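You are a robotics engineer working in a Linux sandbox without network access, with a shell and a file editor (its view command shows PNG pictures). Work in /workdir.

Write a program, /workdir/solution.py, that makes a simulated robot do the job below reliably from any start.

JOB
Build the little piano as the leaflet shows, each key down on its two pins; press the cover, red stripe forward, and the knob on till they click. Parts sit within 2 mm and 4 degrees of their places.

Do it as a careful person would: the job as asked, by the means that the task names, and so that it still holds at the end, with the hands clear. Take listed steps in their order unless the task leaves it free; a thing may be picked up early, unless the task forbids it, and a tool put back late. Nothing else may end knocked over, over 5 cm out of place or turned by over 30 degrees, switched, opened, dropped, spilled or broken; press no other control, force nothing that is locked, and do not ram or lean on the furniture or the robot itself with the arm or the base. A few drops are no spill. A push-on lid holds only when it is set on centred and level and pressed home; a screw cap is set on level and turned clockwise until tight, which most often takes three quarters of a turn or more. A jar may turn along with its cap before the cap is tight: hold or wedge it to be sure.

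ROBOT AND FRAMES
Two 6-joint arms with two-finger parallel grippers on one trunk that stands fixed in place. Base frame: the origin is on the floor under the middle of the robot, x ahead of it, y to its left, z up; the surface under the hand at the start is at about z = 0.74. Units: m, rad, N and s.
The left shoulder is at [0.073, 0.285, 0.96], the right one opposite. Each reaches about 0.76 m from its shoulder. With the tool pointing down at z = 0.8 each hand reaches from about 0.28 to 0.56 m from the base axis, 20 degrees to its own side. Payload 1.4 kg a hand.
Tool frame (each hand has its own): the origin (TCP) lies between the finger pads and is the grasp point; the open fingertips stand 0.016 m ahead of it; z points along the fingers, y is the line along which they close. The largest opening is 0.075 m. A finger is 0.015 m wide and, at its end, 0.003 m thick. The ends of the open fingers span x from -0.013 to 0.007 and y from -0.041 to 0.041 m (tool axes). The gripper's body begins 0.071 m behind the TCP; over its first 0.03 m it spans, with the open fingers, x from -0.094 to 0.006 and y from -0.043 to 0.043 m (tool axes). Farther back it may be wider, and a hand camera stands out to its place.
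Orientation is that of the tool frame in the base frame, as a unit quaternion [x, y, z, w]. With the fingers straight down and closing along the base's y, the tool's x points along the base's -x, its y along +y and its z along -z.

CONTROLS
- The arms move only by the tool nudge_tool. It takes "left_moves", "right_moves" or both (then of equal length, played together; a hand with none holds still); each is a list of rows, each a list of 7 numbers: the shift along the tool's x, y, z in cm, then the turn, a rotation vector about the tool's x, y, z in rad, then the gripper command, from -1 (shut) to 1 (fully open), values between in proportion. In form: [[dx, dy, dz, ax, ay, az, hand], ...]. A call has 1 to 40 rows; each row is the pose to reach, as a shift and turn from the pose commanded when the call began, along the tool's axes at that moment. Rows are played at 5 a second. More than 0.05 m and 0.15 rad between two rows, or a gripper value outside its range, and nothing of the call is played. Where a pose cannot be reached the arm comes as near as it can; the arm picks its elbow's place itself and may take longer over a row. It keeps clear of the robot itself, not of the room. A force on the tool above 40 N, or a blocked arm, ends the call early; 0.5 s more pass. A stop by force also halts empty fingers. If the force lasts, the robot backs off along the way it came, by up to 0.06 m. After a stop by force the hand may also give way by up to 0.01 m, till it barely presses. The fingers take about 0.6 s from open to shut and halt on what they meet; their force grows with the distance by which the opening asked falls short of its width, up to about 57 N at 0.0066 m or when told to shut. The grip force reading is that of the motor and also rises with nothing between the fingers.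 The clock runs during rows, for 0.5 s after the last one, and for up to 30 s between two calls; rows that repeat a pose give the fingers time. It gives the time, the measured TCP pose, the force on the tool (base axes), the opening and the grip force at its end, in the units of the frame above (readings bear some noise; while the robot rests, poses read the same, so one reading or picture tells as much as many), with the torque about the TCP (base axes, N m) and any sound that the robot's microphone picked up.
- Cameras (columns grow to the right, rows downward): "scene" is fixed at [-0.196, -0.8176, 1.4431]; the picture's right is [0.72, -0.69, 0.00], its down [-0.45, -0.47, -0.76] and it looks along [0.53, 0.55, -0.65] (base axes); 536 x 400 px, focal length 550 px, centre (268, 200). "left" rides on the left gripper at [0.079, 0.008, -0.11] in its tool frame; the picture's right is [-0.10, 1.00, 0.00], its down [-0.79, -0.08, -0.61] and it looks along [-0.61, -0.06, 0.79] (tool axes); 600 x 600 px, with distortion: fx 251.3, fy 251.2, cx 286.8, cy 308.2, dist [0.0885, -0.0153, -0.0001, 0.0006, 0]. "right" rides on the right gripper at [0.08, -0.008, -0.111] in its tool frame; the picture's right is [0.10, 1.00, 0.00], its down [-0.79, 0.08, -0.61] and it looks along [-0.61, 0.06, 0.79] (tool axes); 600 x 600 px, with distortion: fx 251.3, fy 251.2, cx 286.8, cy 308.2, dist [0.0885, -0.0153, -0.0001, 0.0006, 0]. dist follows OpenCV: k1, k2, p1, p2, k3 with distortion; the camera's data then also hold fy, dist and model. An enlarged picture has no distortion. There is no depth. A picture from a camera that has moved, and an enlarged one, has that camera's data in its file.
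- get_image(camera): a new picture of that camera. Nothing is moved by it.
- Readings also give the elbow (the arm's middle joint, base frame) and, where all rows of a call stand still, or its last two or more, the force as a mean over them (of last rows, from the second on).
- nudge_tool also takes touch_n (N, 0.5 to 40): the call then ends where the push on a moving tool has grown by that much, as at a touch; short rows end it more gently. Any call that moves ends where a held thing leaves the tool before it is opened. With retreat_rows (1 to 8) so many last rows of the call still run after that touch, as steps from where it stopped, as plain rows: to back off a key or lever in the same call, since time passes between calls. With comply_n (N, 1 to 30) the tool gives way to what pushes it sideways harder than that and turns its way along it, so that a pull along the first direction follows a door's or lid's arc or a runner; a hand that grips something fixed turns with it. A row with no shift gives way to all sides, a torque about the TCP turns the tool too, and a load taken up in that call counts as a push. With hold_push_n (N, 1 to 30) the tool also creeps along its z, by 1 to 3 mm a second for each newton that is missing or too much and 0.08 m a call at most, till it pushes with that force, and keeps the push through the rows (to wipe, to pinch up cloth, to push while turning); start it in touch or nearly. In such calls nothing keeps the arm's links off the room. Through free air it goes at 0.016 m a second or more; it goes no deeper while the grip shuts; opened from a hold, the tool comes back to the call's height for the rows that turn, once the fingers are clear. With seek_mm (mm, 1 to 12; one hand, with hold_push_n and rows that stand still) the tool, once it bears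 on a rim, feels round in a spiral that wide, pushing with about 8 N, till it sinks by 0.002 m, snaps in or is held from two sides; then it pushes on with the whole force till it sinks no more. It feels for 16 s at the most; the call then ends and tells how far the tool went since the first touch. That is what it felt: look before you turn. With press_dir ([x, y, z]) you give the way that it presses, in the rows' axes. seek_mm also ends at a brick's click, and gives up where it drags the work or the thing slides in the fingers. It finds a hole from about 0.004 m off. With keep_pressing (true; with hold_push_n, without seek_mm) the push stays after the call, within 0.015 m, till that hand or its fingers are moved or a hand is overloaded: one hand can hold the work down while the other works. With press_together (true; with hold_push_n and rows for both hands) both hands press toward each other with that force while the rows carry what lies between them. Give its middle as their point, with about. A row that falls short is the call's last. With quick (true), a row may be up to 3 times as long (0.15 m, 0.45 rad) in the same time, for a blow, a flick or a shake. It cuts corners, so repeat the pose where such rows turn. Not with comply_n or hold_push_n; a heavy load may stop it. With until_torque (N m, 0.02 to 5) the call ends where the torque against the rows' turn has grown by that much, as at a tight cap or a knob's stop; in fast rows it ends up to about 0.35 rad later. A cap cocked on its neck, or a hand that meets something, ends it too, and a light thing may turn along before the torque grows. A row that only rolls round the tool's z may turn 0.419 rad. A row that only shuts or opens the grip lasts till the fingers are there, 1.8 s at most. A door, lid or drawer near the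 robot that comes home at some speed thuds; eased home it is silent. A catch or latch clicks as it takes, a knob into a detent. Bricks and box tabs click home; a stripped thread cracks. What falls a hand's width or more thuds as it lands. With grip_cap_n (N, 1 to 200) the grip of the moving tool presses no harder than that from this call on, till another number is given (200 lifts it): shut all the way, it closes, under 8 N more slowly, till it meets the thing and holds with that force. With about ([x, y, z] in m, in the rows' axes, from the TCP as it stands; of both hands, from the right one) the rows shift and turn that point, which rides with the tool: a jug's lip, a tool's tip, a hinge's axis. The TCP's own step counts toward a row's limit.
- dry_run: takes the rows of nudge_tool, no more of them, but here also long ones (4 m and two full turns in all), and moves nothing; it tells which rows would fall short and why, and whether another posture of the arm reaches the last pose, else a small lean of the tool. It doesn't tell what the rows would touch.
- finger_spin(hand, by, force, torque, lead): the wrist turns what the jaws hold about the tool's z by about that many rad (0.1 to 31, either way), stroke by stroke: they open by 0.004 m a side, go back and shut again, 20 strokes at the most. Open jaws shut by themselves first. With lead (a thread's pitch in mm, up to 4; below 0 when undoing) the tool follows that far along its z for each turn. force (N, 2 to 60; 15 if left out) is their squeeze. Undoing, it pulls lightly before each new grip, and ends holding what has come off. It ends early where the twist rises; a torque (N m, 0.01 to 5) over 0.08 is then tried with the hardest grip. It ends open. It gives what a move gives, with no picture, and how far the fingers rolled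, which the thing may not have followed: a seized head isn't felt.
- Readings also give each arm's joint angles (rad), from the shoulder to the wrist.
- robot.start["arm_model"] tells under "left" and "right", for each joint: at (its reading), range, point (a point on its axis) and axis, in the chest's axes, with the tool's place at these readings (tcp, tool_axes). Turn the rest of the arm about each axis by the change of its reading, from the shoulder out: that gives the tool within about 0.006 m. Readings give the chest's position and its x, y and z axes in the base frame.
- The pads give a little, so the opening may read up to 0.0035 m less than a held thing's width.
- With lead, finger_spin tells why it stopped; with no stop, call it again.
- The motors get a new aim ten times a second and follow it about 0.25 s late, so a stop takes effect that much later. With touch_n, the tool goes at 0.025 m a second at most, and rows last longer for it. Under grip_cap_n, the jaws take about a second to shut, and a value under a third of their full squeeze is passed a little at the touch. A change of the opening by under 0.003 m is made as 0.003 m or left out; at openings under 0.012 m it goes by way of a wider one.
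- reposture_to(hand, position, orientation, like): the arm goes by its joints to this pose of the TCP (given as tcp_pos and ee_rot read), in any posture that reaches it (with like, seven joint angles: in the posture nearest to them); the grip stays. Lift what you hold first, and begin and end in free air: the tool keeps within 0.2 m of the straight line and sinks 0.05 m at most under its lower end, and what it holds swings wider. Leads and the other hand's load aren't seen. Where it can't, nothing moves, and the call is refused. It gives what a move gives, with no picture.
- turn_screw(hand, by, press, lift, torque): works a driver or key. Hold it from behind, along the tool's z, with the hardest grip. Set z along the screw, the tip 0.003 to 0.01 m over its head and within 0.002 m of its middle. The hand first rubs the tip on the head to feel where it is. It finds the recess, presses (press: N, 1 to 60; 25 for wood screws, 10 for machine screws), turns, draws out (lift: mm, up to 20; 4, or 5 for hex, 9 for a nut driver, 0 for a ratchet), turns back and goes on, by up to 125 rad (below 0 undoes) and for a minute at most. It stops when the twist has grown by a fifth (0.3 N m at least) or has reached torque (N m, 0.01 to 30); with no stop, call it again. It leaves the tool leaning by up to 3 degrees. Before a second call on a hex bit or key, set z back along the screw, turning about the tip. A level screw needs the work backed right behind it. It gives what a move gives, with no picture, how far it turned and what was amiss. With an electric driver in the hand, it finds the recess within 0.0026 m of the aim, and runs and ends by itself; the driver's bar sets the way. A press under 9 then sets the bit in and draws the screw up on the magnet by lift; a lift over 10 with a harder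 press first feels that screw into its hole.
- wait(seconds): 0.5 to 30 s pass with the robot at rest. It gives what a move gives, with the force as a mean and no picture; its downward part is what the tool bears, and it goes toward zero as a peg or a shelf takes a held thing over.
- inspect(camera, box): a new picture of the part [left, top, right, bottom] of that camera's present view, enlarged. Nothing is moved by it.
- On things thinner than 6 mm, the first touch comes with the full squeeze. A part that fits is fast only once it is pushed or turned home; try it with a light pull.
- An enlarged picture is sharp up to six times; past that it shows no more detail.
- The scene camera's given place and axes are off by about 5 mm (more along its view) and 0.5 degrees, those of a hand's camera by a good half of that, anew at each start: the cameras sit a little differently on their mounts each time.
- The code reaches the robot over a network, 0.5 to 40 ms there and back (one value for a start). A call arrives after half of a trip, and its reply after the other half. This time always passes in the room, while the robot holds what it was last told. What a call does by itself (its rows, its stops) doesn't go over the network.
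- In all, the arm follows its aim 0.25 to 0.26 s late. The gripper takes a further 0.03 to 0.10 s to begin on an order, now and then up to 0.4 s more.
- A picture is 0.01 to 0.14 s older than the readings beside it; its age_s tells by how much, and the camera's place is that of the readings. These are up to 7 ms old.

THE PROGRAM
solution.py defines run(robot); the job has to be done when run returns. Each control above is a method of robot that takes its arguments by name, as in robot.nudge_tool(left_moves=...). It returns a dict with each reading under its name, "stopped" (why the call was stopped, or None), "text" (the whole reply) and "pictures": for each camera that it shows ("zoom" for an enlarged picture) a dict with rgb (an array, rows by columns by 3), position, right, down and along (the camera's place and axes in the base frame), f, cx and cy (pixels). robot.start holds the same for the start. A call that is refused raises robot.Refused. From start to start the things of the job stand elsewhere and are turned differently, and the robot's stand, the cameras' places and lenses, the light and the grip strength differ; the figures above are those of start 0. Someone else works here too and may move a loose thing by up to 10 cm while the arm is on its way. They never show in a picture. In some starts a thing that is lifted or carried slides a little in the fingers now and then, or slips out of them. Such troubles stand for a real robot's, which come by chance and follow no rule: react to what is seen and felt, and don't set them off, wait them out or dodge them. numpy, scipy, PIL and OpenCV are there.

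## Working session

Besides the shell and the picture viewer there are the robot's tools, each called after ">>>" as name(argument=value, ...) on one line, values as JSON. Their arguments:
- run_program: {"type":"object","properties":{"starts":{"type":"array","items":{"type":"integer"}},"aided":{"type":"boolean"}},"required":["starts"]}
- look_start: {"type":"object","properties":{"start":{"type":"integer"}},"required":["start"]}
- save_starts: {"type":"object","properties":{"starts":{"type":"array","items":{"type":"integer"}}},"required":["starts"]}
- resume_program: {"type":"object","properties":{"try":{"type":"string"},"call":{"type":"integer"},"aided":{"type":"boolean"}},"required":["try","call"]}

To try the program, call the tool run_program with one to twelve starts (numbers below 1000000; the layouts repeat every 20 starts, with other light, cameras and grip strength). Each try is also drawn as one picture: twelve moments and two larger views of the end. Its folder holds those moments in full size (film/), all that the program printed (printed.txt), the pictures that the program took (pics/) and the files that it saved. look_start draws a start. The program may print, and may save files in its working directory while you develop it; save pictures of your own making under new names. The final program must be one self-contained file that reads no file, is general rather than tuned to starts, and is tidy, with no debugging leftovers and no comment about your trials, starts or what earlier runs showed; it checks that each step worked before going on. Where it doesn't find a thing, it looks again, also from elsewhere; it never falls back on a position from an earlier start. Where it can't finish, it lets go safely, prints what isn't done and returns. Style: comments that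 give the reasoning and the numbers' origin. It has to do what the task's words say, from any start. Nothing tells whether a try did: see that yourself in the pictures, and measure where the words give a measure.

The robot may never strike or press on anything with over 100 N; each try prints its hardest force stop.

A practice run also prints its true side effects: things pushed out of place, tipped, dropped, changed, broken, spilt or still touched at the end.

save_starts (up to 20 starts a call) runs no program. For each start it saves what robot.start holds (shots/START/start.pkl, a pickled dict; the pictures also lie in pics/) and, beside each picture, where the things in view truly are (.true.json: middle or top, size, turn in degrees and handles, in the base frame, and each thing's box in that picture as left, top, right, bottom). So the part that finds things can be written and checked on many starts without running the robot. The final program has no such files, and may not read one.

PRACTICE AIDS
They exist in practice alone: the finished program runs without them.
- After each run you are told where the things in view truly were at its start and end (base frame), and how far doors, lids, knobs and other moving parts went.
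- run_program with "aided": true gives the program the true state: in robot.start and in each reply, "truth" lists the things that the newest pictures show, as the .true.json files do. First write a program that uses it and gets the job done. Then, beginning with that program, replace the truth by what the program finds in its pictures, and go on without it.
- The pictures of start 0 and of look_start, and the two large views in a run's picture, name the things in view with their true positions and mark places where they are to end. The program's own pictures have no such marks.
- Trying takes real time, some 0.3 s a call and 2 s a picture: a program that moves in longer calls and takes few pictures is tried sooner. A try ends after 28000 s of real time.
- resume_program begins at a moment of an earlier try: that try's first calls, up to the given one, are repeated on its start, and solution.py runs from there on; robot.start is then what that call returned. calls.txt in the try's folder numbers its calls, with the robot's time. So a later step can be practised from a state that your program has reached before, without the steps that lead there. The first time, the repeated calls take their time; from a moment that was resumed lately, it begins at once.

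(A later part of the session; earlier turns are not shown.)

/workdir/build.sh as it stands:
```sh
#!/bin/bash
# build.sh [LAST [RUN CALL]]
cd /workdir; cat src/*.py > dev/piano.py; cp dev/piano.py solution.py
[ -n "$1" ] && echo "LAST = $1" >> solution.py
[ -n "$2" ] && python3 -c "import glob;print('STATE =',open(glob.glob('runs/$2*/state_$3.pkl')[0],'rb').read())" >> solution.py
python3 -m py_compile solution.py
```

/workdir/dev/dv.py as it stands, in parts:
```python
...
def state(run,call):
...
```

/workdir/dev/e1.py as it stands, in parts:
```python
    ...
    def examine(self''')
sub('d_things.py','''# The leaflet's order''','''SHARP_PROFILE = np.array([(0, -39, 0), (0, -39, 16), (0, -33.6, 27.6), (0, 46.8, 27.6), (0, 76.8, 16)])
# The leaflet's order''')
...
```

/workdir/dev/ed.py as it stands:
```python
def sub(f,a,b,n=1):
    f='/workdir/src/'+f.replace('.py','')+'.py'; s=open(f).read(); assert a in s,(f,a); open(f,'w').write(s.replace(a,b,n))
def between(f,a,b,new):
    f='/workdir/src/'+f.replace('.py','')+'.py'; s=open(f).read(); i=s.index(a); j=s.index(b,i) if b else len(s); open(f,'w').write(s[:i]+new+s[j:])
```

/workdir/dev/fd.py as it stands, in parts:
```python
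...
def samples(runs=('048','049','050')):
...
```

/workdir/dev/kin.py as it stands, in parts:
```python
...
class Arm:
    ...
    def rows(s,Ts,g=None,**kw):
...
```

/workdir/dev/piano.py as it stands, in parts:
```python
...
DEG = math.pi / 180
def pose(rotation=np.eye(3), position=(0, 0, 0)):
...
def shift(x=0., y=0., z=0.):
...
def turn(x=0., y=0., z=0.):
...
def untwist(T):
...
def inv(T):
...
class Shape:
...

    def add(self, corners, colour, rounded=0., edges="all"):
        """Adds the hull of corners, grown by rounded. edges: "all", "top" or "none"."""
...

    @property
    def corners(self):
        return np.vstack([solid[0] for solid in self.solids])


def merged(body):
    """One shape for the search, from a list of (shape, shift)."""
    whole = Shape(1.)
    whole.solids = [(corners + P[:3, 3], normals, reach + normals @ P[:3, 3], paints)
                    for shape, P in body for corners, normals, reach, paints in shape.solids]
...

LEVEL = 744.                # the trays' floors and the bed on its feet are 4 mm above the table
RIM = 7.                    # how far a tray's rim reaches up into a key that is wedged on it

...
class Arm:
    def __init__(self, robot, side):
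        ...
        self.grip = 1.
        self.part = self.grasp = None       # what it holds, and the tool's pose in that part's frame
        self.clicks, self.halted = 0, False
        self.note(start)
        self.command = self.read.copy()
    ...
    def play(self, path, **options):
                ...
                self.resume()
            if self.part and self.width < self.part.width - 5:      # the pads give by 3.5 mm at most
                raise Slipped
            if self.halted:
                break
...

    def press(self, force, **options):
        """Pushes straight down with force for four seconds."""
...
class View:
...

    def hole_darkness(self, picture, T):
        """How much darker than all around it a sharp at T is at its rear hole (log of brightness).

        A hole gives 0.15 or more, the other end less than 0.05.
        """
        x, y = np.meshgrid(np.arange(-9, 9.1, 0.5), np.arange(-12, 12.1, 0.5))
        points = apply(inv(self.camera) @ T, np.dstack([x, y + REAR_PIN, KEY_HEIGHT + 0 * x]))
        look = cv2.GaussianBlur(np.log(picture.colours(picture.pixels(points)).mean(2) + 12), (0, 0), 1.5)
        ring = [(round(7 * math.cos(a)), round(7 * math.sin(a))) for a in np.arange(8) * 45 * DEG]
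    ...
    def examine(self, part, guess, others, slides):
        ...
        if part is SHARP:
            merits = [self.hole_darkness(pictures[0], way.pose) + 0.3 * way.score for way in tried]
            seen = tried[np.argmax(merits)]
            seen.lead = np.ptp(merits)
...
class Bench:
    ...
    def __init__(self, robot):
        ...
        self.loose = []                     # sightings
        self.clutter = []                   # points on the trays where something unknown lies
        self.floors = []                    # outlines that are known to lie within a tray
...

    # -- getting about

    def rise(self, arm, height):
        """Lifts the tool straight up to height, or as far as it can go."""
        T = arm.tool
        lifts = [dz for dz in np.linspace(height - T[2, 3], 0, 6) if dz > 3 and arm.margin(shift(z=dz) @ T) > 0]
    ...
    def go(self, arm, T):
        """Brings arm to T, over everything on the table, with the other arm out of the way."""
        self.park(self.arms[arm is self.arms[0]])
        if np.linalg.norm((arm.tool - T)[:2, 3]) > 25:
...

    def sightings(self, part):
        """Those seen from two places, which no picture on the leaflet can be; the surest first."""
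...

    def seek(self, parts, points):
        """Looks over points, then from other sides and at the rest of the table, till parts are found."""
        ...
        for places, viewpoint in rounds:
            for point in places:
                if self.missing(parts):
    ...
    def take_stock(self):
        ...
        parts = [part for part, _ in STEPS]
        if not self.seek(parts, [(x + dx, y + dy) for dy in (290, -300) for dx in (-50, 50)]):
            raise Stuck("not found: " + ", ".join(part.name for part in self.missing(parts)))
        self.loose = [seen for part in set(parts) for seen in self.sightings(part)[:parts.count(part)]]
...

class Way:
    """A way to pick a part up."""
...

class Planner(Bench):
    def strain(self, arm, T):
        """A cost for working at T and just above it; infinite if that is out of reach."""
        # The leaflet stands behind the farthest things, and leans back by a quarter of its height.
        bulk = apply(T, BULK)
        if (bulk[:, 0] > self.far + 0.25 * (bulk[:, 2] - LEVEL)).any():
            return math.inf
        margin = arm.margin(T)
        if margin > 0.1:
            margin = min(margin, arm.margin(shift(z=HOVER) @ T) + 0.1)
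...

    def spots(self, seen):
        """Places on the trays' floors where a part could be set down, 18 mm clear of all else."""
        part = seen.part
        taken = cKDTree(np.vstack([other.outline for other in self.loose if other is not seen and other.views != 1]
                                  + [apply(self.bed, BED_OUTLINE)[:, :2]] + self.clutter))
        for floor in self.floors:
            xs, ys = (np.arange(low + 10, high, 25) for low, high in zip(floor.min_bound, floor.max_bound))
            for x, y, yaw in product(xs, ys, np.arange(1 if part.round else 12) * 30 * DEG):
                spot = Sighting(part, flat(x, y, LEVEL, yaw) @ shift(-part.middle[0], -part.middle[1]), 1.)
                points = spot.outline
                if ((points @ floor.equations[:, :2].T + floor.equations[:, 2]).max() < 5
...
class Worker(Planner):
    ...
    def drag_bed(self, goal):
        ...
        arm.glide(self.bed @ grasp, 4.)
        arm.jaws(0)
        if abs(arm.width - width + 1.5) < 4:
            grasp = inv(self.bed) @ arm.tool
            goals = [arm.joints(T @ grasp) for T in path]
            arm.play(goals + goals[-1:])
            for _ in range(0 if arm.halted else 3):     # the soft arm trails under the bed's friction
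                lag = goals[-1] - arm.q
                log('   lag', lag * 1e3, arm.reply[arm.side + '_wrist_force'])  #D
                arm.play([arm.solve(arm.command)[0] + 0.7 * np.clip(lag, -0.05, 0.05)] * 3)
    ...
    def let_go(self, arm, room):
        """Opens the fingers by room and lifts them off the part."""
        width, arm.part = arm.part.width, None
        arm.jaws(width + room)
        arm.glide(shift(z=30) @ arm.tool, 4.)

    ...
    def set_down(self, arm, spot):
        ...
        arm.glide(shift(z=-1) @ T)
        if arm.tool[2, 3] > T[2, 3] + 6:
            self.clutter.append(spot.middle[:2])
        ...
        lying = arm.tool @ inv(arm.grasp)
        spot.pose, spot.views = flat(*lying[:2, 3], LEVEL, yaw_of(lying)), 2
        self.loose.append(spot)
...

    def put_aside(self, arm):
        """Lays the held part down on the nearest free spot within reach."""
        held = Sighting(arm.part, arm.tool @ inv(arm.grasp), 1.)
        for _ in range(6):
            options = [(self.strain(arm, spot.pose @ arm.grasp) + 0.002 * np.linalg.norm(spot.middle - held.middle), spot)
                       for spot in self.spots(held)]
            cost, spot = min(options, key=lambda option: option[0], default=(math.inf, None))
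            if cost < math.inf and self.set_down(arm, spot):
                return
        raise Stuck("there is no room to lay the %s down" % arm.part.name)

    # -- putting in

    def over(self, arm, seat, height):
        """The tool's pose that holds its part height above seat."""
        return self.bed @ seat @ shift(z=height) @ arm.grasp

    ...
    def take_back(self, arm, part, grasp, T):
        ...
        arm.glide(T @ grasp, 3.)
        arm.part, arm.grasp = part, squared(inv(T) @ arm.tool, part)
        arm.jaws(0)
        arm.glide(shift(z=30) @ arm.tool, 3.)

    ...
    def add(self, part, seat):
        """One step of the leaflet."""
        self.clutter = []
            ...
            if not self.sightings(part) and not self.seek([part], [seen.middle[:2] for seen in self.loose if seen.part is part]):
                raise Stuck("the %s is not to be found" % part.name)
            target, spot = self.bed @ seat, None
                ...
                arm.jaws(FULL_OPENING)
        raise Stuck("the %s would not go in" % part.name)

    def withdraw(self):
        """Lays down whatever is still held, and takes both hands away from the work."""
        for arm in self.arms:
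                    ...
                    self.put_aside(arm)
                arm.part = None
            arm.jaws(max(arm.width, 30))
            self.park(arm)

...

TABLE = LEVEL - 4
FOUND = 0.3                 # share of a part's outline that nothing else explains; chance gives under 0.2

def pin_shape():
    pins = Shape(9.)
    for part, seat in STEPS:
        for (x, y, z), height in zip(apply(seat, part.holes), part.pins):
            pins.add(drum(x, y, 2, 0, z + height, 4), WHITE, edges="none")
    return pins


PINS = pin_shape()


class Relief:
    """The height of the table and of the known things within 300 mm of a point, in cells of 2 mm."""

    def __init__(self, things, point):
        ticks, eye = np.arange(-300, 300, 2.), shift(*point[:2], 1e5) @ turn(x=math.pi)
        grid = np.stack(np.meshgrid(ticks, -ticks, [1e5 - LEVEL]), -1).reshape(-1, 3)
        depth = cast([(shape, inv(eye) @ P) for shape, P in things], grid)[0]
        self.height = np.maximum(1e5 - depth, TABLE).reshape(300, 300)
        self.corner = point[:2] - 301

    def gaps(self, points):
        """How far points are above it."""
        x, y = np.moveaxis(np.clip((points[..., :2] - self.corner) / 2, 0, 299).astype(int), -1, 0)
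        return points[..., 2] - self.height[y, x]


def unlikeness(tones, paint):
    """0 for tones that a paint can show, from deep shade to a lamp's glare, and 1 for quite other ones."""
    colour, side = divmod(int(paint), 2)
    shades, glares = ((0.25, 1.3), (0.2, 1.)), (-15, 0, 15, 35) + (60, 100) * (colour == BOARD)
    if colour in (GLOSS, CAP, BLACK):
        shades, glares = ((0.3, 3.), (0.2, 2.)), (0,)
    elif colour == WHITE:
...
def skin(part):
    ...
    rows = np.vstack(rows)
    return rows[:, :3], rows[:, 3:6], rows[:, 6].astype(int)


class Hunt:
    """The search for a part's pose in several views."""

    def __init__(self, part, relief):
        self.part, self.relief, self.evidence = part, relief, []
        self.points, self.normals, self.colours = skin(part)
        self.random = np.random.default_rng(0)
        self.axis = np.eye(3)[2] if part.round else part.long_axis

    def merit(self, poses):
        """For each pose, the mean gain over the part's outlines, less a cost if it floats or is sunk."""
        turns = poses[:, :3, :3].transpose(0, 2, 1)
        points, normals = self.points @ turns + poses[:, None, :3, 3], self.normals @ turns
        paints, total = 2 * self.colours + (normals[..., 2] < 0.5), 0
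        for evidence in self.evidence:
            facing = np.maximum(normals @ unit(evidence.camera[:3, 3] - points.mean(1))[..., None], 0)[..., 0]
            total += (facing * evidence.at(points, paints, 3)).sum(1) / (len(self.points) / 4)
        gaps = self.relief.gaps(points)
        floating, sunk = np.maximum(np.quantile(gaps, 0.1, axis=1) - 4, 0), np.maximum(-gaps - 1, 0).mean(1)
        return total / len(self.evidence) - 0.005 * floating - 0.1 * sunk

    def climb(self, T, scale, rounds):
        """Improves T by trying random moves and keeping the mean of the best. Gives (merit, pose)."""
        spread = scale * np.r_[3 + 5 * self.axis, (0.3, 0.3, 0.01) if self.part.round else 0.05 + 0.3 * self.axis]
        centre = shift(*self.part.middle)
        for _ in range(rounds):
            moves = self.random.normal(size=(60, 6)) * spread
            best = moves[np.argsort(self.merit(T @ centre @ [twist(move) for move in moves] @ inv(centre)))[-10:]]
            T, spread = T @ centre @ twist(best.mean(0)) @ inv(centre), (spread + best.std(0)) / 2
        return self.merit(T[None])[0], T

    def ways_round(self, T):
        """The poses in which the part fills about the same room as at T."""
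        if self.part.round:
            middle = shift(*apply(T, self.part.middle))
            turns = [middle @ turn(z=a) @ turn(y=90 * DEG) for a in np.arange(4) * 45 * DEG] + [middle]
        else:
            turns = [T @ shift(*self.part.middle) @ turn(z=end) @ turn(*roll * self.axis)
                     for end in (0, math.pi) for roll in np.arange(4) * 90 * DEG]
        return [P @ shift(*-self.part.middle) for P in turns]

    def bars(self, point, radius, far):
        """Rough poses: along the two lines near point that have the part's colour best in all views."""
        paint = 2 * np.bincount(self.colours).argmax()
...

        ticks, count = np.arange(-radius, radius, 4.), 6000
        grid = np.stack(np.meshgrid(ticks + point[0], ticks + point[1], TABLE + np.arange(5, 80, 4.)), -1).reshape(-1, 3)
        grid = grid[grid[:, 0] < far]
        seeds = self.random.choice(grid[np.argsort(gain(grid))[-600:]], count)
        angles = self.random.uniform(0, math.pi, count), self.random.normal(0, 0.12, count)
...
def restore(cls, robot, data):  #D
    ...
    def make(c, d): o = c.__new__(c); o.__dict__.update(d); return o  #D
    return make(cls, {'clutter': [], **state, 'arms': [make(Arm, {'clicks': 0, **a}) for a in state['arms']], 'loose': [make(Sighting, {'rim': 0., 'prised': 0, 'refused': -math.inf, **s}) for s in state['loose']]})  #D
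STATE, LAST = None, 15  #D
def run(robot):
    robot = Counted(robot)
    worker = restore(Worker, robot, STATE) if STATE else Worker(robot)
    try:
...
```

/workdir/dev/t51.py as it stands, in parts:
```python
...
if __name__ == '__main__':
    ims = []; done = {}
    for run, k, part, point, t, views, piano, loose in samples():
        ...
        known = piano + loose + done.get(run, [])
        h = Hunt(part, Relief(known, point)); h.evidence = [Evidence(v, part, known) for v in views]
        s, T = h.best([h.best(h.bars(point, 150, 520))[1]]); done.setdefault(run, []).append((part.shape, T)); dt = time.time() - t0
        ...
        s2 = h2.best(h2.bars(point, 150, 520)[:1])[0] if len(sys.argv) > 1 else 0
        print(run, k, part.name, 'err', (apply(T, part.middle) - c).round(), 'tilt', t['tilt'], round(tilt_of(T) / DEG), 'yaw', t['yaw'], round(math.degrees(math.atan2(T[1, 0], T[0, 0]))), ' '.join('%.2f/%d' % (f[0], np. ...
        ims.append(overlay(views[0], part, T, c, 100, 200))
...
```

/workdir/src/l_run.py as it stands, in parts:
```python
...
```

```bash
cd /workdir; python3 - <<'E'
import sys; sys.path.insert(0,'dev')
from ed import *
sub('f_look','''    def hole_darkness(self, picture, T):
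        """How much darker than all around it a sharp at T is at its rear hole (log of brightness).

        A hole gives 0.15 or more, the other end less than 0.05.
        """
        x, y = np.meshgrid(np.arange(-9, 9.1, 0.5), np.arange(-12, 12.1, 0.5))
        points = apply(inv(self.camera) @ T, np.dstack([x, y + REAR_PIN, KEY_HEIGHT + 0 * x]))
''','''    def hole_darkness(self, picture, T, size=1.):
        """How much darker than all around it a face is at T (log of brightness).

        A key's hole, or one of size times its width, gives 0.15 or more, a plain face less than 0.05.
        """
        x, y = np.meshgrid(np.arange(-9, 9.1, 0.5), np.arange(-12, 12.1, 0.5))
        points = apply(inv(self.camera) @ T, size * np.dstack([x, y, 0 * x]))
''')
sub('f_look','''            merits = [self.hole_darkness(pictures[0], way.pose) + 0.3 * way.score for way in tried]
''','''            merits = [self.hole_darkness(pictures[0], way.pose @ shift(0, REAR_PIN, KEY_HEIGHT)) + 0.3 * way.score
                      for way in tried]
''')
between('j_fallen','class Hunt:','    def climb','''class Hunt:
    """The search for a part's pose in several views of point."""

    def __init__(self, part, views, known, point):
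        self.part, self.views, self.point, self.relief = part, views, point, Relief(known, point)
        self.evidence = [Evidence(view, part, known) for view in views]
        self.points, self.normals, self.colours = skin(part)
        self.random = np.random.default_rng(0)
        self.axis = np.eye(3)[2] if part.round else part.long_axis

    def gains(self, evidence, poses):
        """For each pose, the mean gain over the part's outline in one view."""
        turns = poses[:, :3, :3].transpose(0, 2, 1)
        points, normals = self.points @ turns + poses[:, None, :3, 3], self.normals @ turns
        facing = np.maximum(normals @ unit(evidence.camera[:3, 3] - points.mean(1))[..., None], 0)[..., 0]
        gains = evidence.at(points, 2 * self.colours + (normals[..., 2] < 0.5), 3)
        return (facing * gains).sum(1) / (len(self.points) / 4)

    def merit(self, poses):
        """The gain in all views, less a cost for floating above the known things or being sunk in them."""
        gaps = self.relief.gaps(self.points @ poses[:, :3, :3].transpose(0, 2, 1) + poses[:, None, :3, 3])
        floating, sunk = np.maximum(np.quantile(gaps, 0.1, axis=1) - 4, 0), np.maximum(-gaps - 1, 0).mean(1)
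        return np.mean([self.gains(e, poses) for e in self.evidence], axis=0) - 0.005 * floating - 0.1 * sunk

    def align(self, T):
        """Takes out the few millimetres by which the views disagree on a part at T."""
        for evidence in self.evidence:
            moves = np.array([shift(*evidence.camera[:3, :2] @ xy) for xy in product(np.arange(-3, 3.1, 0.5), repeat=2)])
            merits = self.gains(evidence, moves @ T) - 0.002 * (moves[:, :3, 3] ** 2).sum(1)
            evidence.camera = inv(moves[merits.argmax()]) @ evidence.camera

    def hole_down(self, T):
        """The knob's pose T or its reverse: its underside has a hole, its top is plain."""
        other, merit = T @ shift(*2 * KNOB.middle) @ turn(x=math.pi), 0.
        for view, evidence, in zip(self.views, self.evidence):
            for sign, P in ((1, T), (-1, other)):
                facing = unit(P[:3, 3] - view.camera[:3, 3]) @ P[:3, 2]
                if facing > 0.3:
                    merit += sign * facing * (view.hole_darkness(view.picture, view.camera @ inv(evidence.camera) @ P, 1.4) - 0.07)
                    log('   hole', sign, facing, view.hole_darkness(view.picture, view.camera @ inv(evidence.camera) @ P, 1.4))  #D
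        return T if merit >= 0 else other

''')
sub('j_fallen','for view, evidence, in zip','for view, evidence in zip')
sub('j_fallen','def bars(self, point, radius, far):','def bars(self, far):')
sub('j_fallen','''two lines near point that have the part's colour best in all views."""''','''two lines, no farther out than far, that have the part's colour best."""''')
sub('j_fallen','''        ticks, count = np.arange(-radius, radius, 4.), 6000
        grid = np.stack(np.meshgrid(ticks + point[0], ticks + point[1], TABLE + np.arange(5, 80, 4.)), -1).reshape(-1, 3)
        grid = grid[grid[:, 0] < far]
''','''        ticks, count = np.arange(-150, 150, 4.), 6000
        grid = np.stack(np.meshgrid(ticks, ticks, np.arange(5, 80, 4.)), -1).reshape(-1, 3) + (*self.point[:2], TABLE)
        grid = grid[grid[:, 0] < far]
''')
E
./build.sh; cd dev; python3 - <<'E'
s=open('t51.py').read()
i=s.index("        h = Hunt("); j=s.index("        print(run")
s=s[:i]+'''        if sys.argv[1:] and part.name not in sys.argv[1:]: done.setdefault(run, []).append((part.shape, DONE[run, k])); continue
        h = Hunt(part, views, known, point); T = h.best(h.bars(520))[1]; h.align(T); s, T = h.best([T]); s2 = 0
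        if part is KNOB: T = h.hole_down(T); print(T[:3, 2])
        done.setdefault(run, []).append((part.shape, T)); dt = time.time() - t0; DONE[run, k] = T
'''+s[j:]+"    pickle.dump(DONE, open('done.pkl', 'wb'))\n"
s=s.replace("ims = []; done = {}","import os, piano; piano.log = print; ims = []; done = {}; DONE = pickle.load(open('done.pkl', 'rb')) if os.path.exists('done.pkl') else {}")
open('t51.py','w').write(s)
E
python3 t51.py | cut -c1-120
```

```text
048 0 sharp err [-3. -6. -0.] tilt 0 5 yaw -85.0 -86 0.30/0 0.30/0 0.27/178 0.25/179 chance 0.00 11
048 1 sharp err [-0. -2. -1.] tilt 0 7 yaw -88.0 -88 0.38/0 0.32/178 0.32/178 0.30/179 chance 0.00 11
048 2 sharp err [ 2.  9. -7.] tilt 0 83 yaw -87.0 92 0.65/0 0.65/179 0.64/179 0.64/179 chance 0.00 11
048 3 sharp err [2. 0. 1.] tilt 0 6 yaw -88.0 -88 0.36/0 0.31/179 0.31/179 0.30/179 chance 0.00 10
048 4 sharp err [ 1.  1. -1.] tilt 3 3 yaw -87.0 -88 0.39/0 0.36/173 0.35/179 0.33/179 chance 0.00 10
048 5 cover err [ 1. -3. -2.] tilt 4 6 yaw -64.0 -64 1.29/0 1.28/0 0.95/178 0.94/179 chance 0.00 11
   hole 1 0.43229836016556733 0.014796019
   hole 1 0.5216820230274869 0.30854297
   hole 1 0.7898342083063439 0.2742195
[ 0.9  -0.38 -0.21]
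048 6 knob err [-1.  1. -2.] tilt 89 102 yaw -114.0 -178 0.82/0 0.81/178 0.76/84 0.76/101 chance 0.00 8
049 0 F err [2. 1. 1.] tilt 89 90 yaw -1.0 6 0.71/0 0.61/179 0.58/179 0.57/147 chance 0.00 10
049 1 G err [1. 2. 1.] tilt 0 12 yaw -44.0 -45 0.50/0 0.37/179 0.33/90 0.31/93 chance 0.00 10
049 2 A err [ 3.  2. -3.] tilt 89 87 yaw -92.0 -70 0.60/0 0.56/99 0.54/175 0.53/177 chance 0.00 10
049 3 B err [-1.  0.  1.] tilt 0 3 yaw -99.0 -99 0.75/0 0.51/82 0.49/99 0.49/169 chance 0.00 10
049 4 top C err [-1. -1. -1.] tilt 6 10 yaw -135.0 -136 0.62/0 0.53/136 0.52/179 0.52/179 chance 0.00 12
049 5 sharp err [ 1. -0. -1.] tilt 90 91 yaw 87.0 60 0.47/0 0.46/12 0.45/175 0.44/175 chance 0.00 10
049 6 sharp err [ 0. -3. -0.] tilt 0 3 yaw -89.0 -90 0.30/0 0.29/1 0.28/178 0.27/178 chance 0.00 11
   hole -1 0.9621135569580834 0.0
   hole -1 0.837599051236036 0.0
   hole -1 0.8896715956447901 0.0
   hole -1 0.6744051135814805 0.018085003
[ 0.19 -0.43  0.88]
049 7 knob err [ 3.  4. -3.] tilt 89 28 yaw 123.0 1 0.89/0 0.87/139 0.87/103 0.85/128 chance 0.00 8
049 8 cover err [-1. -5.  4.] tilt 0 3 yaw -91.0 -90 1.20/0 0.90/176 0.90/134 0.89/178 chance 0.00 10
050 0 C err [ 2. -1.  0.] tilt 39 38 yaw -85.0 -85 0.62/0 0.54/59 0.52/177 0.50/158 chance 0.00 8
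050 1 D err [-1.  1.  2.] tilt 180 173 yaw 76.0 77 0.58/0 0.54/67 0.50/89 0.49/179 chance 0.00 10
050 2 E err [-9. -2.  2.] tilt 0 1 yaw 1.0 2 0.83/0 0.63/93 0.63/179 0.61/82 chance 0.00 10
050 3 top C err [ 6. -2.  1.] tilt 0 1 yaw -90.0 -89 0.78/0 0.69/179 0.69/179 0.60/100 chance 0.00 11
050 4 sharp err [ 6. -1. -2.] tilt 60 60 yaw -80.0 -74 0.53/0 0.53/0 0.47/57 0.44/178 chance 0.00 10
050 5 sharp err [10.  2. -5.] tilt 0 1 yaw -94.0 -93 0.56/0 0.55/178 0.54/81 0.50/179 chance 0.00 10
050 6 sharp err [10. -1. -2.] tilt 0 4 yaw -90.0 -88 0.33/0 0.32/177 0.32/176 0.31/179 chance 0.00 10
   hole 1 0.41841665385055854 0.0
   hole 1 0.41673428634794063 0.0
   hole 1 0.8242417480123375 0.0
[-0.97 -0.08  0.25]
050 7 knob err [-5.  0.  0.] tilt 89 76 yaw -88.0 172 0.82/180 0.82/167 0.81/86 0.78/169 chance 0.00 8
050 8 cover err [12.  1. -4.] tilt 174 174 yaw -80.0 103 1.17/0 1.17/179 1.12/179 1.12/48 chance 0.00 11
```

```bash
cd /workdir/dev; python3 - <<'E'
from ed import *
# --- relief moves to the planner
between('j_fallen','TABLE = LEVEL - 4','def unlikeness','')
sub('d_things','''LEVEL = 744.                # the trays' floors and the bed on its feet are 4 mm above the table
''','''TABLE = 740.
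LEVEL = TABLE + 4           # of the trays' floors, and of the bed on its feet
''')
sub('h_plan','''class Way:''','''def pin_shape():
    pins = Shape(9.)
    for part, seat in STEPS:
        for (x, y, z), height in zip(apply(seat, part.holes), part.pins):
            pins.add(drum(x, y, 2, 0, z + height, 4), WHITE, edges="none")
    return pins


def hand_points(opening):
    """Points on the outlines of the fingers and on the near side of the hand's bulk."""
    fingers = [apply(P, shape.edges[::5, :3]) for shape, P in gripper(opening)[:2]]
    return np.vstack([*fingers, BULK, HAND_HULL[:6], [(x, y, -59) for x in (-94, -45, 7) for y in range(-66, 67, 22)]])


class Relief:
    """The height of the table and of the things on it, in cells of 2 mm."""

    CORNER, CELLS = np.array([50, -700]), np.array([350, 700])

    def __init__(self, things):
        x, y = (low + 1 + 2. * np.arange(n) for low, n in zip(self.CORNER, self.CELLS))
        eye, grid = shift(z=1e5) @ turn(x=math.pi), np.stack(np.meshgrid(x, -y, [1e5 - LEVEL]), -1)
        depth = cast([(shape, inv(eye) @ P) for shape, P in things], grid.reshape(-1, 3))[0]
        self.height = np.maximum(1e5 - depth, TABLE).reshape(grid.shape[:2])
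        self.grown = cv2.dilate(self.height, np.ones((3, 3)))

    def gaps(self, points, grown=False):
        """How far points are above it; grown widens each thing by one cell."""
        x, y = np.moveaxis(np.clip((points[..., :2] - self.CORNER) / 2, 0, self.CELLS - 1).astype(int), -1, 0)
        return points[..., 2] - (self.grown if grown else self.height)[y, x]


class Way:''')
sub('h_plan','''class Planner(Bench):
''','''class Planner(Bench):
    @property
    def known(self):
        return self.obstacles + [(seen.part.shape, seen.pose) for seen in self.loose if seen.views > 1]

    def relief(self):
        return Relief(self.known + [(pin_shape(), self.bed)])

''')
sub('h_plan','''    def spots(self, seen):
        """Places on the trays' floors where a part could be set down, 18 mm clear of all else."""
        part = seen.part
''','''    def spots(self, seen, behind=False):
        """Places on the trays' floors, or behind the bed, to set a part down 18 mm clear of all else."""
        part, floors = seen.part, [(floor, LEVEL) for floor in self.floors]
        if behind:
            floors.append((ConvexHull(apply(self.bed, box(-130, 100, 110, 160, 0, 0))[:, :2]), TABLE))
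''')
sub('h_plan','''        for floor in self.floors:
            xs, ys = (np.arange(low + 10, high, 25) for low, high in zip(floor.min_bound, floor.max_bound))
            for x, y, yaw in product(xs, ys, np.arange(1 if part.round else 12) * 30 * DEG):
                spot = Sighting(part, flat(x, y, LEVEL, yaw) @ shift(-part.middle[0], -part.middle[1]), 1.)
''','''        for floor, z in floors:
            step, heading = (25, 0.) if z == LEVEL else (10, yaw_of(self.bed))
            xs, ys = (np.arange(low + 10, high, step) for low, high in zip(floor.min_bound, floor.max_bound))
            for x, y, yaw in product(xs, ys, heading + np.arange(12) * 30 * DEG):
                spot = Sighting(part, flat(x, y, z, yaw) @ shift(-part.middle[0], -part.middle[1]), 1.)
''')
sub('j_fallen','''    def __init__(self, part, views, known, point):
        self.part, self.views, self.point, self.relief = part, views, point, Relief(known, point)
''','''    def __init__(self, part, views, known, point):
        self.part, self.views, self.point, self.relief = part, views, point, Relief(known)
''')
sub('j_fallen','''    return rows[:, :3], rows[:, 3:6], rows[:, 6].astype(int)
''','''    if part.round:      # its wall is met by two of the six looks, which share the weight
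        wall = np.abs(rows[:, 5]) < 0.5
        rows[wall, 3:5] = rows[wall, :2] / np.abs(rows[wall, :2]).sum(1, keepdims=True)
    return rows[:, :3], rows[:, 3:6], rows[:, 6].astype(int)
''')
# --- the arm remembers the width that it holds
sub('e_arm','''        self.part = self.grasp = None       # what it holds, and the tool's pose in that part's frame
''','''        self.part = self.grasp = None       # what it holds, and the tool's pose in that part's frame
        self.gripped = 0.                   # the opening at which it took hold
''')
sub('e_arm','''            if self.part and self.width < self.part.width - 5:      # the pads give by 3.5 mm at most
                raise Slipped
''','''            if self.part and self.width < self.gripped - 4:
                raise Slipped
''')
sub('e_arm','''    def press(self''','''    def take(self, part, grasp):
        """Shuts the fingers on a part; False if there is nothing between them."""
        self.jaws(0)
        self.part, self.grasp, self.gripped = part if self.width > 6 else None, grasp, self.width
        return self.part is not None

    def press(self''')
sub('i_work','''        width, arm.part = arm.part.width, None
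        arm.jaws(width + room)
''','''        arm.part = None
        arm.jaws(arm.gripped + 2 + room)        # the pads have given by about 2 mm
''')
sub('i_work','''        arm.jaws(0)
        arm.part, arm.grasp = part, grasp
        log('   width', arm.width, brief(grasp))  #D
        if not -5 < arm.width - part.width < 2.5:
            self.let_go(arm, room)
            return False
''','''        arm.take(part, grasp)
        log('   width', arm.width, brief(grasp))  #D
        if not -5 < arm.width - part.width < 2.5:
            self.let_go(arm, room)
            self.lose(seen)
            return False
''')
sub('i_work','''        arm.jaws(0)
        tool = arm.tool
        arm.part, arm.grasp = part, inv(T) @ tool
''','''        arm.take(part, inv(T) @ arm.tool)
        tool = arm.tool
''')
sub('i_work','''        arm.part, arm.grasp = part, squared(inv(T) @ arm.tool, part)
        arm.jaws(0)
''','''        if not arm.take(part, squared(inv(T) @ arm.tool, part)):
            arm.part, arm.gripped = part, part.width
            raise Slipped
''')
sub('i_work','''        if arm.tool[2, 3] > T[2, 3] + 6:''','''        if arm.tool[2, 3] > T[2, 3] + 7:''')
sub('i_work','flat(*lying[:2, 3], LEVEL, yaw_of(lying))','flat(*lying[:2, 3], spot.pose[2, 3], yaw_of(lying))')
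between('i_work','    def put_aside','    # -- putting in','''    def put_aside(self, arm):
        """Lays the held part down on the nearest free spot within reach."""
        held, relief, hand = Sighting(arm.part, arm.tool @ inv(arm.grasp), 1.), self.relief(), hand_points(arm.width + 14)

        def cost(spot):
            T = spot.pose @ arm.grasp
            in_the_way = max(0., -relief.gaps(apply(T, hand), True).min()) + 1.5 * (spot.pose[2, 3] < LEVEL)
            return self.strain(arm, T) + 0.002 * np.linalg.norm(spot.middle - held.middle) + in_the_way

        for _ in range(6):
            spot = min(self.spots(held, behind=True), key=cost, default=None)
            if spot and cost(spot) < 12 and self.set_down(arm, spot):
                return spot
        raise Stuck("there is no room to lay the %s down" % arm.part.name)

''')
between('i_work','    def add(self',None,'''    def fetch(self, part, seat):
        """One try at bringing a part to its seat, if need be by way of a new grasp; True if it is home."""
        target, spot = self.bed @ seat, None
        way = min((self.best_way(self.ways_to_pick(seen), target) for seen in self.sightings(part)),
                  key=lambda option: option[0])[1]
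        if way is None:
            way, spot = self.best_detour(self.sightings(part)[0], target)
        if way is None:
            raise Stuck("the %s cannot be brought to its place" % part.name)
        if not self.pick(way):
            return False
        if not spot:
            return self.put_in(way.arm, seat)
        if not self.set_down(way.arm, spot):
            self.put_aside(way.arm)
        return False


''')
# --- bench
sub('g_bench','''        self.clutter = [] ''','''        self.fallen = False                 # whether the part in work may lie any way up
        self.clutter = [] ''')
sub('g_bench','''    def sightings(self''','''    def lose(self, seen):
        """Notes that a part has fallen or been upset near seen."""
        self.loose = [other for other in self.loose if other is not seen] + [seen]
        seen.views, self.fallen = 0, True

    def sightings(self''')
between('g_bench','    def seek(self','            for point in places:','''    @property
    def table(self):
        """Points from which all of the table within reach is seen."""
        return [np.array([x, self.bed[1, 3] + dy]) for dy in (-300, 300, 0, -450, 450) for x in (320, 480)]

    def seek(self, parts, places):
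        """Looks over places, from one side after the other, till parts are found lying upright."""
        for viewpoint in ({}, dict(roll=1.2, distance=320.), dict(roll=-1.2, distance=320.)):
''')
sub('g_bench','''        if not self.seek(parts, [(x + dx, y + dy) for dy in (290, -300) for dx in (-50, 50)]):
''','''        trays = [(x + dx, y + dy) for dy in (290, -300) for dx in (-50, 50)]
        if not self.seek(parts, trays) and not self.seek(parts, self.table):
''')
sub('g_bench','''dict(roll=-1.2, distance=320.)):''','''dict(roll=-1.2, distance=320.),
                          dict(roll=0.7, slant=0.2, distance=300.)):''')
sub('y_dev',"{'clutter': [], ","{'clutter': [], 'fallen': False, ")
sub('y_dev',"{'clicks': 0, ","{'clicks': 0, 'gripped': 0., ")
E
cd ../src; sed -i 's/Worker/Builder/g' l_run.py z_run.py; cat > k_build.py <<'E'
# ----------------------------------------------------------------------------------------
# Bringing a fallen part back, and the job as a whole
# ----------------------------------------------------------------------------------------

FOUND = 0.24                # share of a part's outline that nothing else explains; chance mostly gives less
ALL_SIDES = ((0, 0, 0), (0.9, 0.45, 0), (-0.9, -0.45, 0), (0, 0, 0.65), (1.5, 0, -0.5))    # roll, slant, lean
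LEAN_LIMITS = -33 * DEG, 40 * DEG       # of pitch; beyond them the hand's body or camera nears the table
HANDS_APART = 45.           # along a part that both hands hold: a finger's reach along it, and some to spare


class Hold:
    """A grasp on any side of a part, at place along its length. Roll turns it about that; 0 is from above.

    The fingertips reach sink beyond the middle of the part's cross-section.
    """

    def __init__(self, part, place, roll, heading, pitch=0., sink=3.):
        self.part, self.place, self.roll, self.heading, self.pitch = part, place, roll, heading, pitch
        axis = part.long_axis
        corners = np.vstack([c for c, *_ in part.shape.solids if (c @ axis).min() - 10 < place < (c @ axis).max() + 10])
        middle = (corners.min(0) + corners.max(0)) / 2
        self.middle = shift(*middle + axis * (place - middle @ axis))
        self.grasp = self.middle @ turn(*roll * axis) @ grasp_pose((0, 0, 0), heading, pitch) @ shift(z=sink)
        self.width = np.ptp(corners @ self.grasp[:3, 1])

    def slanted(self, angle):
        return self.middle @ turn(*angle * self.part.long_axis) @ inv(self.middle) @ self.grasp


def headings(part):
    ahead = math.atan2(part.long_axis[1], part.long_axis[0])
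    return ahead + (np.arange(24) * 15 * DEG if part.round else np.array([0, math.pi]))


def holds_on(part):
    """All holds worth trying, each with a cost. The knob is held by its wall, from any direction."""
    if part.round:
        choices = product([0], [0], headings(part), np.arange(-175, 180, 10) * DEG, (3, 0))
    else:
        choices = product((0, -0.15, 0.15, -0.3, 0.3), np.arange(4) * 90 * DEG, headings(part), PITCHES, (3, 0, -4))
    for offset, roll, heading, pitch, sink in choices:
        place = (part.middle + offset * part.size) @ part.long_axis
        awry = 4 * abs(pitch) if part.round else (pitch / 0.3) ** 2 + 3 * (roll != 0)
        yield awry + (offset / 0.25) ** 2 + 0.4 * (3 - sink), Hold(part, place, roll, heading, pitch, sink)


class Builder(Worker):
    def locate(self, part, point):
        """The pose of a part that lies any way up within 150 mm of point, or None."""
        for _ in range(3):
            views = [view for view in (self.look_at(point, 270., *angles) for angles in ALL_SIDES) if view]
            if len(views) < 2:
                return None
            hunt = Hunt(part, views, self.known, point)
            merit, T = hunt.best(hunt.bars(self.far + 40))
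            log('hunt', part.name, len(views), point, merit, brief(T))  #D
            for view in views: keep('hunt', view, [view.picture], part.name, point, T, self.bed, len(self.piano), [(s.part.name, s.pose) for s in self.loose if s.views > 1])  #D
            if merit < FOUND / 2:
                return None
            point, before = apply(T, part.middle), point
            if np.linalg.norm(point[:2] - before[:2]) < 40:     # else it is seen better from elsewhere
                break
        hunt.align(T)
        merit, T = hunt.best([T])
        log('located', merit, apply(T, part.middle), T[2, :3] * 100, ['%.2f/%d' % (m, np.linalg.norm(untwist(inv(T) @ P)[3:]) / DEG) for m, P in hunt.tried])  #D
        if merit < FOUND:
            return None
        return hunt.hole_down(T) if part.round else T

    def fell_home(self, part, seat, T):
        """Whether a part found at T is in its seat. Off its pins, it could not lie as low as it is felt to."""
        errors = hole_errors(part, inv(self.bed @ seat) @ T)
        if np.abs(errors).max() > 7 or tilt_of(T) > 20 * DEG:
            return False
        grasps = [grasp_on(part, backward, pitch) for pitch in PITCHES for backward in range(1 + (part is COVER))]
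        arm, grasp = min(product(self.arms, grasps), key=lambda way: self.strain(way[0], self.bed @ seat @ way[1]))
        force, slack = (PRESS + 2, 1.5) if part in PUSH_FITS else (0., 2.5)
        return all(abs(self.feel(arm, part, seat, grasp, point, force)) < slack for point in 0.7 * part.holes)

    def lies_free(self, part, T):
        """Whether a part at T is upright on the floor, with room for the fingers all round."""
        around = np.vstack([part.outline + (dx, dy, 6) for dx, dy in product((-15, 0, 15), repeat=2)])
        return tilt_of(T) < 15 * DEG and T[2, 3] < LEVEL + 5 and self.relief().gaps(apply(T, around) + (0, 0, 6)).min() > 0

    def best_hold(self, part, T):
        """The arm, hold, tool pose and opening with which the fingers best get at a part at T.

        They may come in up to 24 degrees askew, since the pads set the part square as they shut.
        """
        relief, options = self.relief(), []
        for cost, hold in holds_on(part):
            for slant in (0,) if part.round else np.array([0, 12, -12, 24, -24]) * DEG:
                tool = T @ hold.slanted(slant)
                lean = math.acos(-tool[2, 2]) if not part.round else 2 * abs(tool[2, 1])
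                if -tool[2, 2] > math.cos(42 * DEG):
                    options.append((cost + (slant / 0.3) ** 2 + (lean / 0.4) ** 2 + self.random.random(), hold, slant, tool))
        best = (math.inf,)
        for cost, hold, slant, tool in sorted(options, key=lambda option: option[0]):
            if cost > best[0]:
                break
            for room in (22, 14, 8):
                opening = hold.width + room + 15 * abs(slant)
                points = hand_points(opening)
                gaps = relief.gaps(apply(tool, np.vstack([points - (0, 0, back) for back in (0, 15, 30)])), True)
                tight = 0.08 * (22 - room) + 0.7 * max(0., 1 - gaps.min())
                for arm in self.arms:
                    best = min(best, (cost + tight + self.strain(arm, tool), arm, hold, tool, opening), key=lambda way: way[0])
        if best[0] > 40:
            raise Stuck("the %s has fallen where the fingers cannot get at it" % part.name)
        log('hold', best[0], best[1].side, best[2].place, np.degrees([best[2].roll, best[2].heading, best[2].pitch]), best[3][:3, 2] * 100, best[2].width, best[4])  #D
        return best[1:]

    def grip(self, arm, hold, tool):
        """Moves in along the fingers to the pose tool and shuts them. False if they meet nothing."""
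        arm.glide(tool, 3.)
        log('   at hold', brief(inv(tool) @ arm.tool), arm.halted)  #D
        off = (inv(tool) @ arm.tool)[:3, 3] * (1, 0, 1)
        arm.jaws(hold.width + 1)        # sets the part square before the pads press hard
        return arm.take(hold.part, hold.grasp @ shift(*off))

    def best_meeting(self, giver, hold):
        """A pose between the arms for the held part, and a hold from its top for the other hand there."""
        taker, part = self.other(giver), hold.part
        place = hold.place + math.copysign(HANDS_APART, part.middle @ part.long_axis - hold.place)
        holds, best = [Hold(part, place, 0., heading) for heading in headings(part)], (0.25, None, None)
        for rotation, z in product(Rotation.random(4000, self.random).as_matrix(), (950, 1020)):
            T = pose(rotation, (330, 0, z)) @ inv(hold.middle)
            given = T @ giver.grasp
            if given[2, 2] > 0.2 or giver.margin(given) < best[0]:
                continue
            for other in holds:
                taken = T @ other.grasp
                apart = (taken - given)[1, 2] * np.sign(giver.base[1])      # each wrist stays on its own side
                room = min(giver.margin(given), taker.margin(taken), taker.margin(taken @ shift(z=-60)), apart - 0.7)
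                if room > best[0] and taken[2, 2] < 0.2:
                    best = room, T, other
        log('meeting', best[0], best[1] is not None and [(best[1] @ G)[:3, 2] * 100 for G in (giver.grasp, best[2].grasp)])  #D
        return best[1:]

    def hand_over(self, giver, hold):
        """The other hand takes the held part from its top. Gives its hold, or None if it missed."""
        taker, (T, new) = self.other(giver), self.best_meeting(giver, hold)
        if T is None:
            return None
        self.park(taker)
        self.rise(giver, CLEAR_HEIGHT + 70)
        giver.move(T @ giver.grasp)
        taker.jaws(new.width + 26)
        tool = giver.tool @ inv(giver.grasp) @ new.grasp
        taker.move(tool @ shift(z=-110))
        taker.move(tool @ shift(z=-40), 15.)
        keep('meet', View(taker), [taker.picture()], hold.part.name, giver.tool @ inv(giver.grasp))  #D
        leaver = giver if self.grip(taker, new, tool) else taker
        log('   taken', taker.width, giver.reply[giver.side + '_wrist_force'], taker.reply[taker.side + '_wrist_force'])  #D
        leaver.part = None
        leaver.jaws(55)
        leaver.glide(leaver.tool @ shift(z=-60), 5.)
        self.park(leaver)
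        return new if leaver is giver else None

    def retrieve(self, part, T):
        """Picks up a part that lies at T and lays it on a free spot, as nearly upright as may be.

        A key or the cover is righted by changing hands. The knob is picked with the hand leaning
        one way and set down with it leaning the other, and tips the rest of the way by itself.
        """
        arm, hold, tool, opening = self.best_hold(part, T)
        self.go(arm, shift(z=40) @ tool @ shift(z=-28))
        arm.jaws(opening)
        arm.settle(tool @ shift(z=-28), TIP, (1.5, 3), 3)
        if not self.grip(arm, hold, tool):
            arm.jaws(opening)
            arm.glide(tool @ shift(z=-30), 4.)
            self.lose(Sighting(part, T, 0.))
            return
        log('   gripped', arm.width)  #D
        arm.glide(shift(z=35) @ arm.tool, 4.)
        taken = hold.roll and self.hand_over(arm, hold)
        if taken:
            arm, hold = self.other(arm), taken
        upright = Hold(part, hold.place, 0., hold.heading, np.clip(hold.pitch, *LEAN_LIMITS)).grasp
        lowest = apply(upright @ inv(arm.grasp), part.shape.corners)[:, 2].min()
        arm.grasp = shift(z=-lowest - 1.5) @ upright        # as if it were upright, with its lowest point as its base
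        self.lose(self.put_aside(arm))      # a new look has to show how it has come to lie

    def find_again(self, part, seat):
        """Seeks a part that is not where it was, and makes it fit to be picked. True if it is in its seat."""
        wanted = [part] * (len(self.sightings(part)) + 1)
        places = [seen.middle[:2] for seen in self.loose[::-1] if seen.part is part and seen.views < 2][:3]
        fallen, self.fallen = self.fallen, False
        for points in (places, self.table):
            if not (fallen and points is places) and self.seek(wanted, points):
                return False
            T = next((T for T in (self.locate(part, point) for point in points) if T is not None), None)
            if T is None:
                continue
            if self.fell_home(part, seat, T):
                return True
            if not (self.lies_free(part, T) and self.seek(wanted, [apply(T, part.middle)[:2]])):
                self.retrieve(part, T)
            return False
        raise Stuck("the %s is not to be found" % part.name)

    def add(self, part, seat):
        """One step of the leaflet."""
        self.clutter = []
        for _ in range(16):
            try:
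                step = self.fetch if self.sightings(part) and not self.fallen else self.find_again
                if step(part, seat):
                    self.piano.append((part.shape, seat))
                    return
            except Slipped:
                arm = next(arm for arm in self.arms if arm.part)
                log('SLIPPED', brief(arm.tool))  #D
                lost, arm.part = Sighting(part, arm.tool @ inv(arm.grasp), 0.), None
                for seen in self.sightings(part):
                    if np.linalg.norm(seen.middle - lost.middle) < 35:      # it was only just being lifted
                        self.lose(seen)
                self.lose(lost)
                arm.jaws(max(arm.width, arm.gripped + 8))
                self.rise(arm, CLEAR_HEIGHT)
                arm.jaws(FULL_OPENING)
        raise Stuck("the %s would not go in" % part.name)

    def withdraw(self):
        """Lays down whatever is still held, and takes both hands away from the work."""
        for arm in self.arms:
            if arm.part:
                with suppress(Stuck, Slipped):
                    self.put_aside(arm)
                arm.part = None
            arm.jaws(max(arm.width, 30))
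            self.park(arm)


E
cd ../dev; python3 - <<'E'
from ed import *
sub('g_bench','''    # -- getting about
''','''    # -- getting about

    def other(self, arm):
        return self.arms[arm is self.arms[0]]
''')
sub('g_bench','self.park(self.arms[arm is self.arms[0]])','self.park(self.other(arm))')
sub('g_bench','''        self.fallen = False ''','''        self.random = np.random.default_rng(0)      # so that a try that has failed is not just repeated
        self.fallen = False ''')
sub('y_dev',"'fallen': False, ","'fallen': False, 'random': np.random.default_rng(0), ")
E
sed -i 's/restore(Worker/restore(Builder/' dv.py; cd ..; ./build.sh; sed -n '/def seek(self/,/def take_stock/p' src/g_bench.py; cd dev; cat > t53.py <<'E'
from fd import *
import piano; piano.log=lambda *a: print(*[round(x,2) if isinstance(x,float) else x for x in a])
DONE=pickle.load(open('done.pkl','rb'))
CP={'048':('042_start35',421),'049':('044_start102',247),'050':('044_start107',118)}
for run,k,part,point,t,views,pi,loose in samples():
    if (run,k) not in (('048',2),('048',6),('049',0),('049',2),('049',3),('049',5),('050',0),('050',1),('050',4),('050',7),('050',8)): continue
    w=state(*CP[run]); T=DONE[run,k]; w.loose=[s for s in w.loose if any(np.allclose(s.pose,P) for _,P in loose)]
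    t0=time.time(); print(run,k,part.name,t['tilt'],'free',w.lies_free(part,T),end=' ')
    arm,hold,tool,op=w.best_hold(part,T); t1=time.time()
    if hold.roll: arm.grasp=hold.grasp; w.best_meeting(arm,hold)
    print('   time',round(t1-t0,1),round(time.time()-t1,1))
E
python3 t53.py
```

```text
    def seek(self, parts, places):
        """Looks over places, from one side after the other, till parts are found lying upright."""
        for viewpoint in ({}, dict(roll=1.2, distance=320.), dict(roll=-1.2, distance=320.),
                          dict(roll=0.7, slant=0.2, distance=300.)):
            for point in places:
                if self.missing(parts):
                    self.survey(point, self.missing(parts), **viewpoint)
            for seen in [seen for seen in self.loose if seen.views == 1]:
                if seen in self.loose and seen.part in self.missing(parts):
                    self.survey(seen.middle[:2], self.missing(parts), **{**viewpoint, "distance": 280.})
        return not self.missing(parts)

    def take_stock(self):
048 2 sharp 0 free False hold 3.98 right 18.9 [270. 270. -10.] [-17.83  12.04 -97.66] 27.6 49.6
meeting 0.71 [array([ 65.92,  71.64, -22.86]), array([ 67.32, -69.77, -24.51])]
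   time 0.2 0.4
048 6 knob 89 free False hold 6.44 left 0.0 [  0. 360.  85.] [-31.12   2.55 -95.  ] 23.79 45.79
   time 0.3 0.0
049 0 F 89 free False hold 3.68 left -5.5 [270.  90.   0.] [  8.5    0.91 -99.63] 16.0 38.0
meeting 0.71 [array([  8.6 , -73.38, -67.39]), array([ 10.8 ,  67.92, -72.59])]
   time 0.2 0.4
049 2 A 89 free False hold 3.56 left -30.25 [270. 270.   0.] [  3.93 -10.91 -99.33] 16.0 38.0
meeting 0.38 [array([ 62.79, -17.59, -75.82]), array([-19.28,  90.86, -37.04])]
   time 0.2 0.3
049 3 B 0 free False hold 0.66 right -5.5 [ 0. 90.  0.] [  1.46   5.72 -99.83] 12.33 34.33
   time 0.3 0.0
049 5 sharp 90 free False hold 21.59 right 18.9 [90. 90.  0.] [  0.99  38.99 -92.08] 27.6 55.88
meeting 0.71 [array([  3.45,  71.57, -69.75]), array([  1.34, -69.82, -71.58])]
   time 0.8 0.4
050 0 C 39 free False hold 2.05 right -5.5 [ 0. 90.  0.] [  5.01  43.58 -89.87] 13.0 38.14
   time 0.2 0.0
050 1 D 180 free False hold 5.31 left -30.25 [180.  90.   0.] [ -7.82 -31.39 -94.62] 13.0 30.14
meeting 0.93 [array([-11.03, -99.29,  -4.41]), array([11.03, 99.29,  4.41])]
   time 0.3 0.4
050 4 sharp 60 free False hold 4.89 right 18.9 [90. 90.  0.] [-13.88  30.11 -94.34] 27.6 52.74
meeting 0.71 [array([ -2.42,  72.27, -69.07]), array([ -1.61, -69.11, -72.26])]
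   time 0.2 0.4
050 7 knob 89 free False hold 3.11 left 0.0 [  0. 180. -35.] [ 64.6    8.16 -75.9 ] 23.79 45.79
   time 0.2 0.0
050 8 cover 174 free False hold 3.56 right -32.55 [180. 180.   0.] [  8.32  -6.13 -99.46] 39.4 61.4
meeting 0.67 [array([-1.62, 99.99, -0.04]), array([  1.62, -99.99,   0.04])]
   time 0.2 0.4
```

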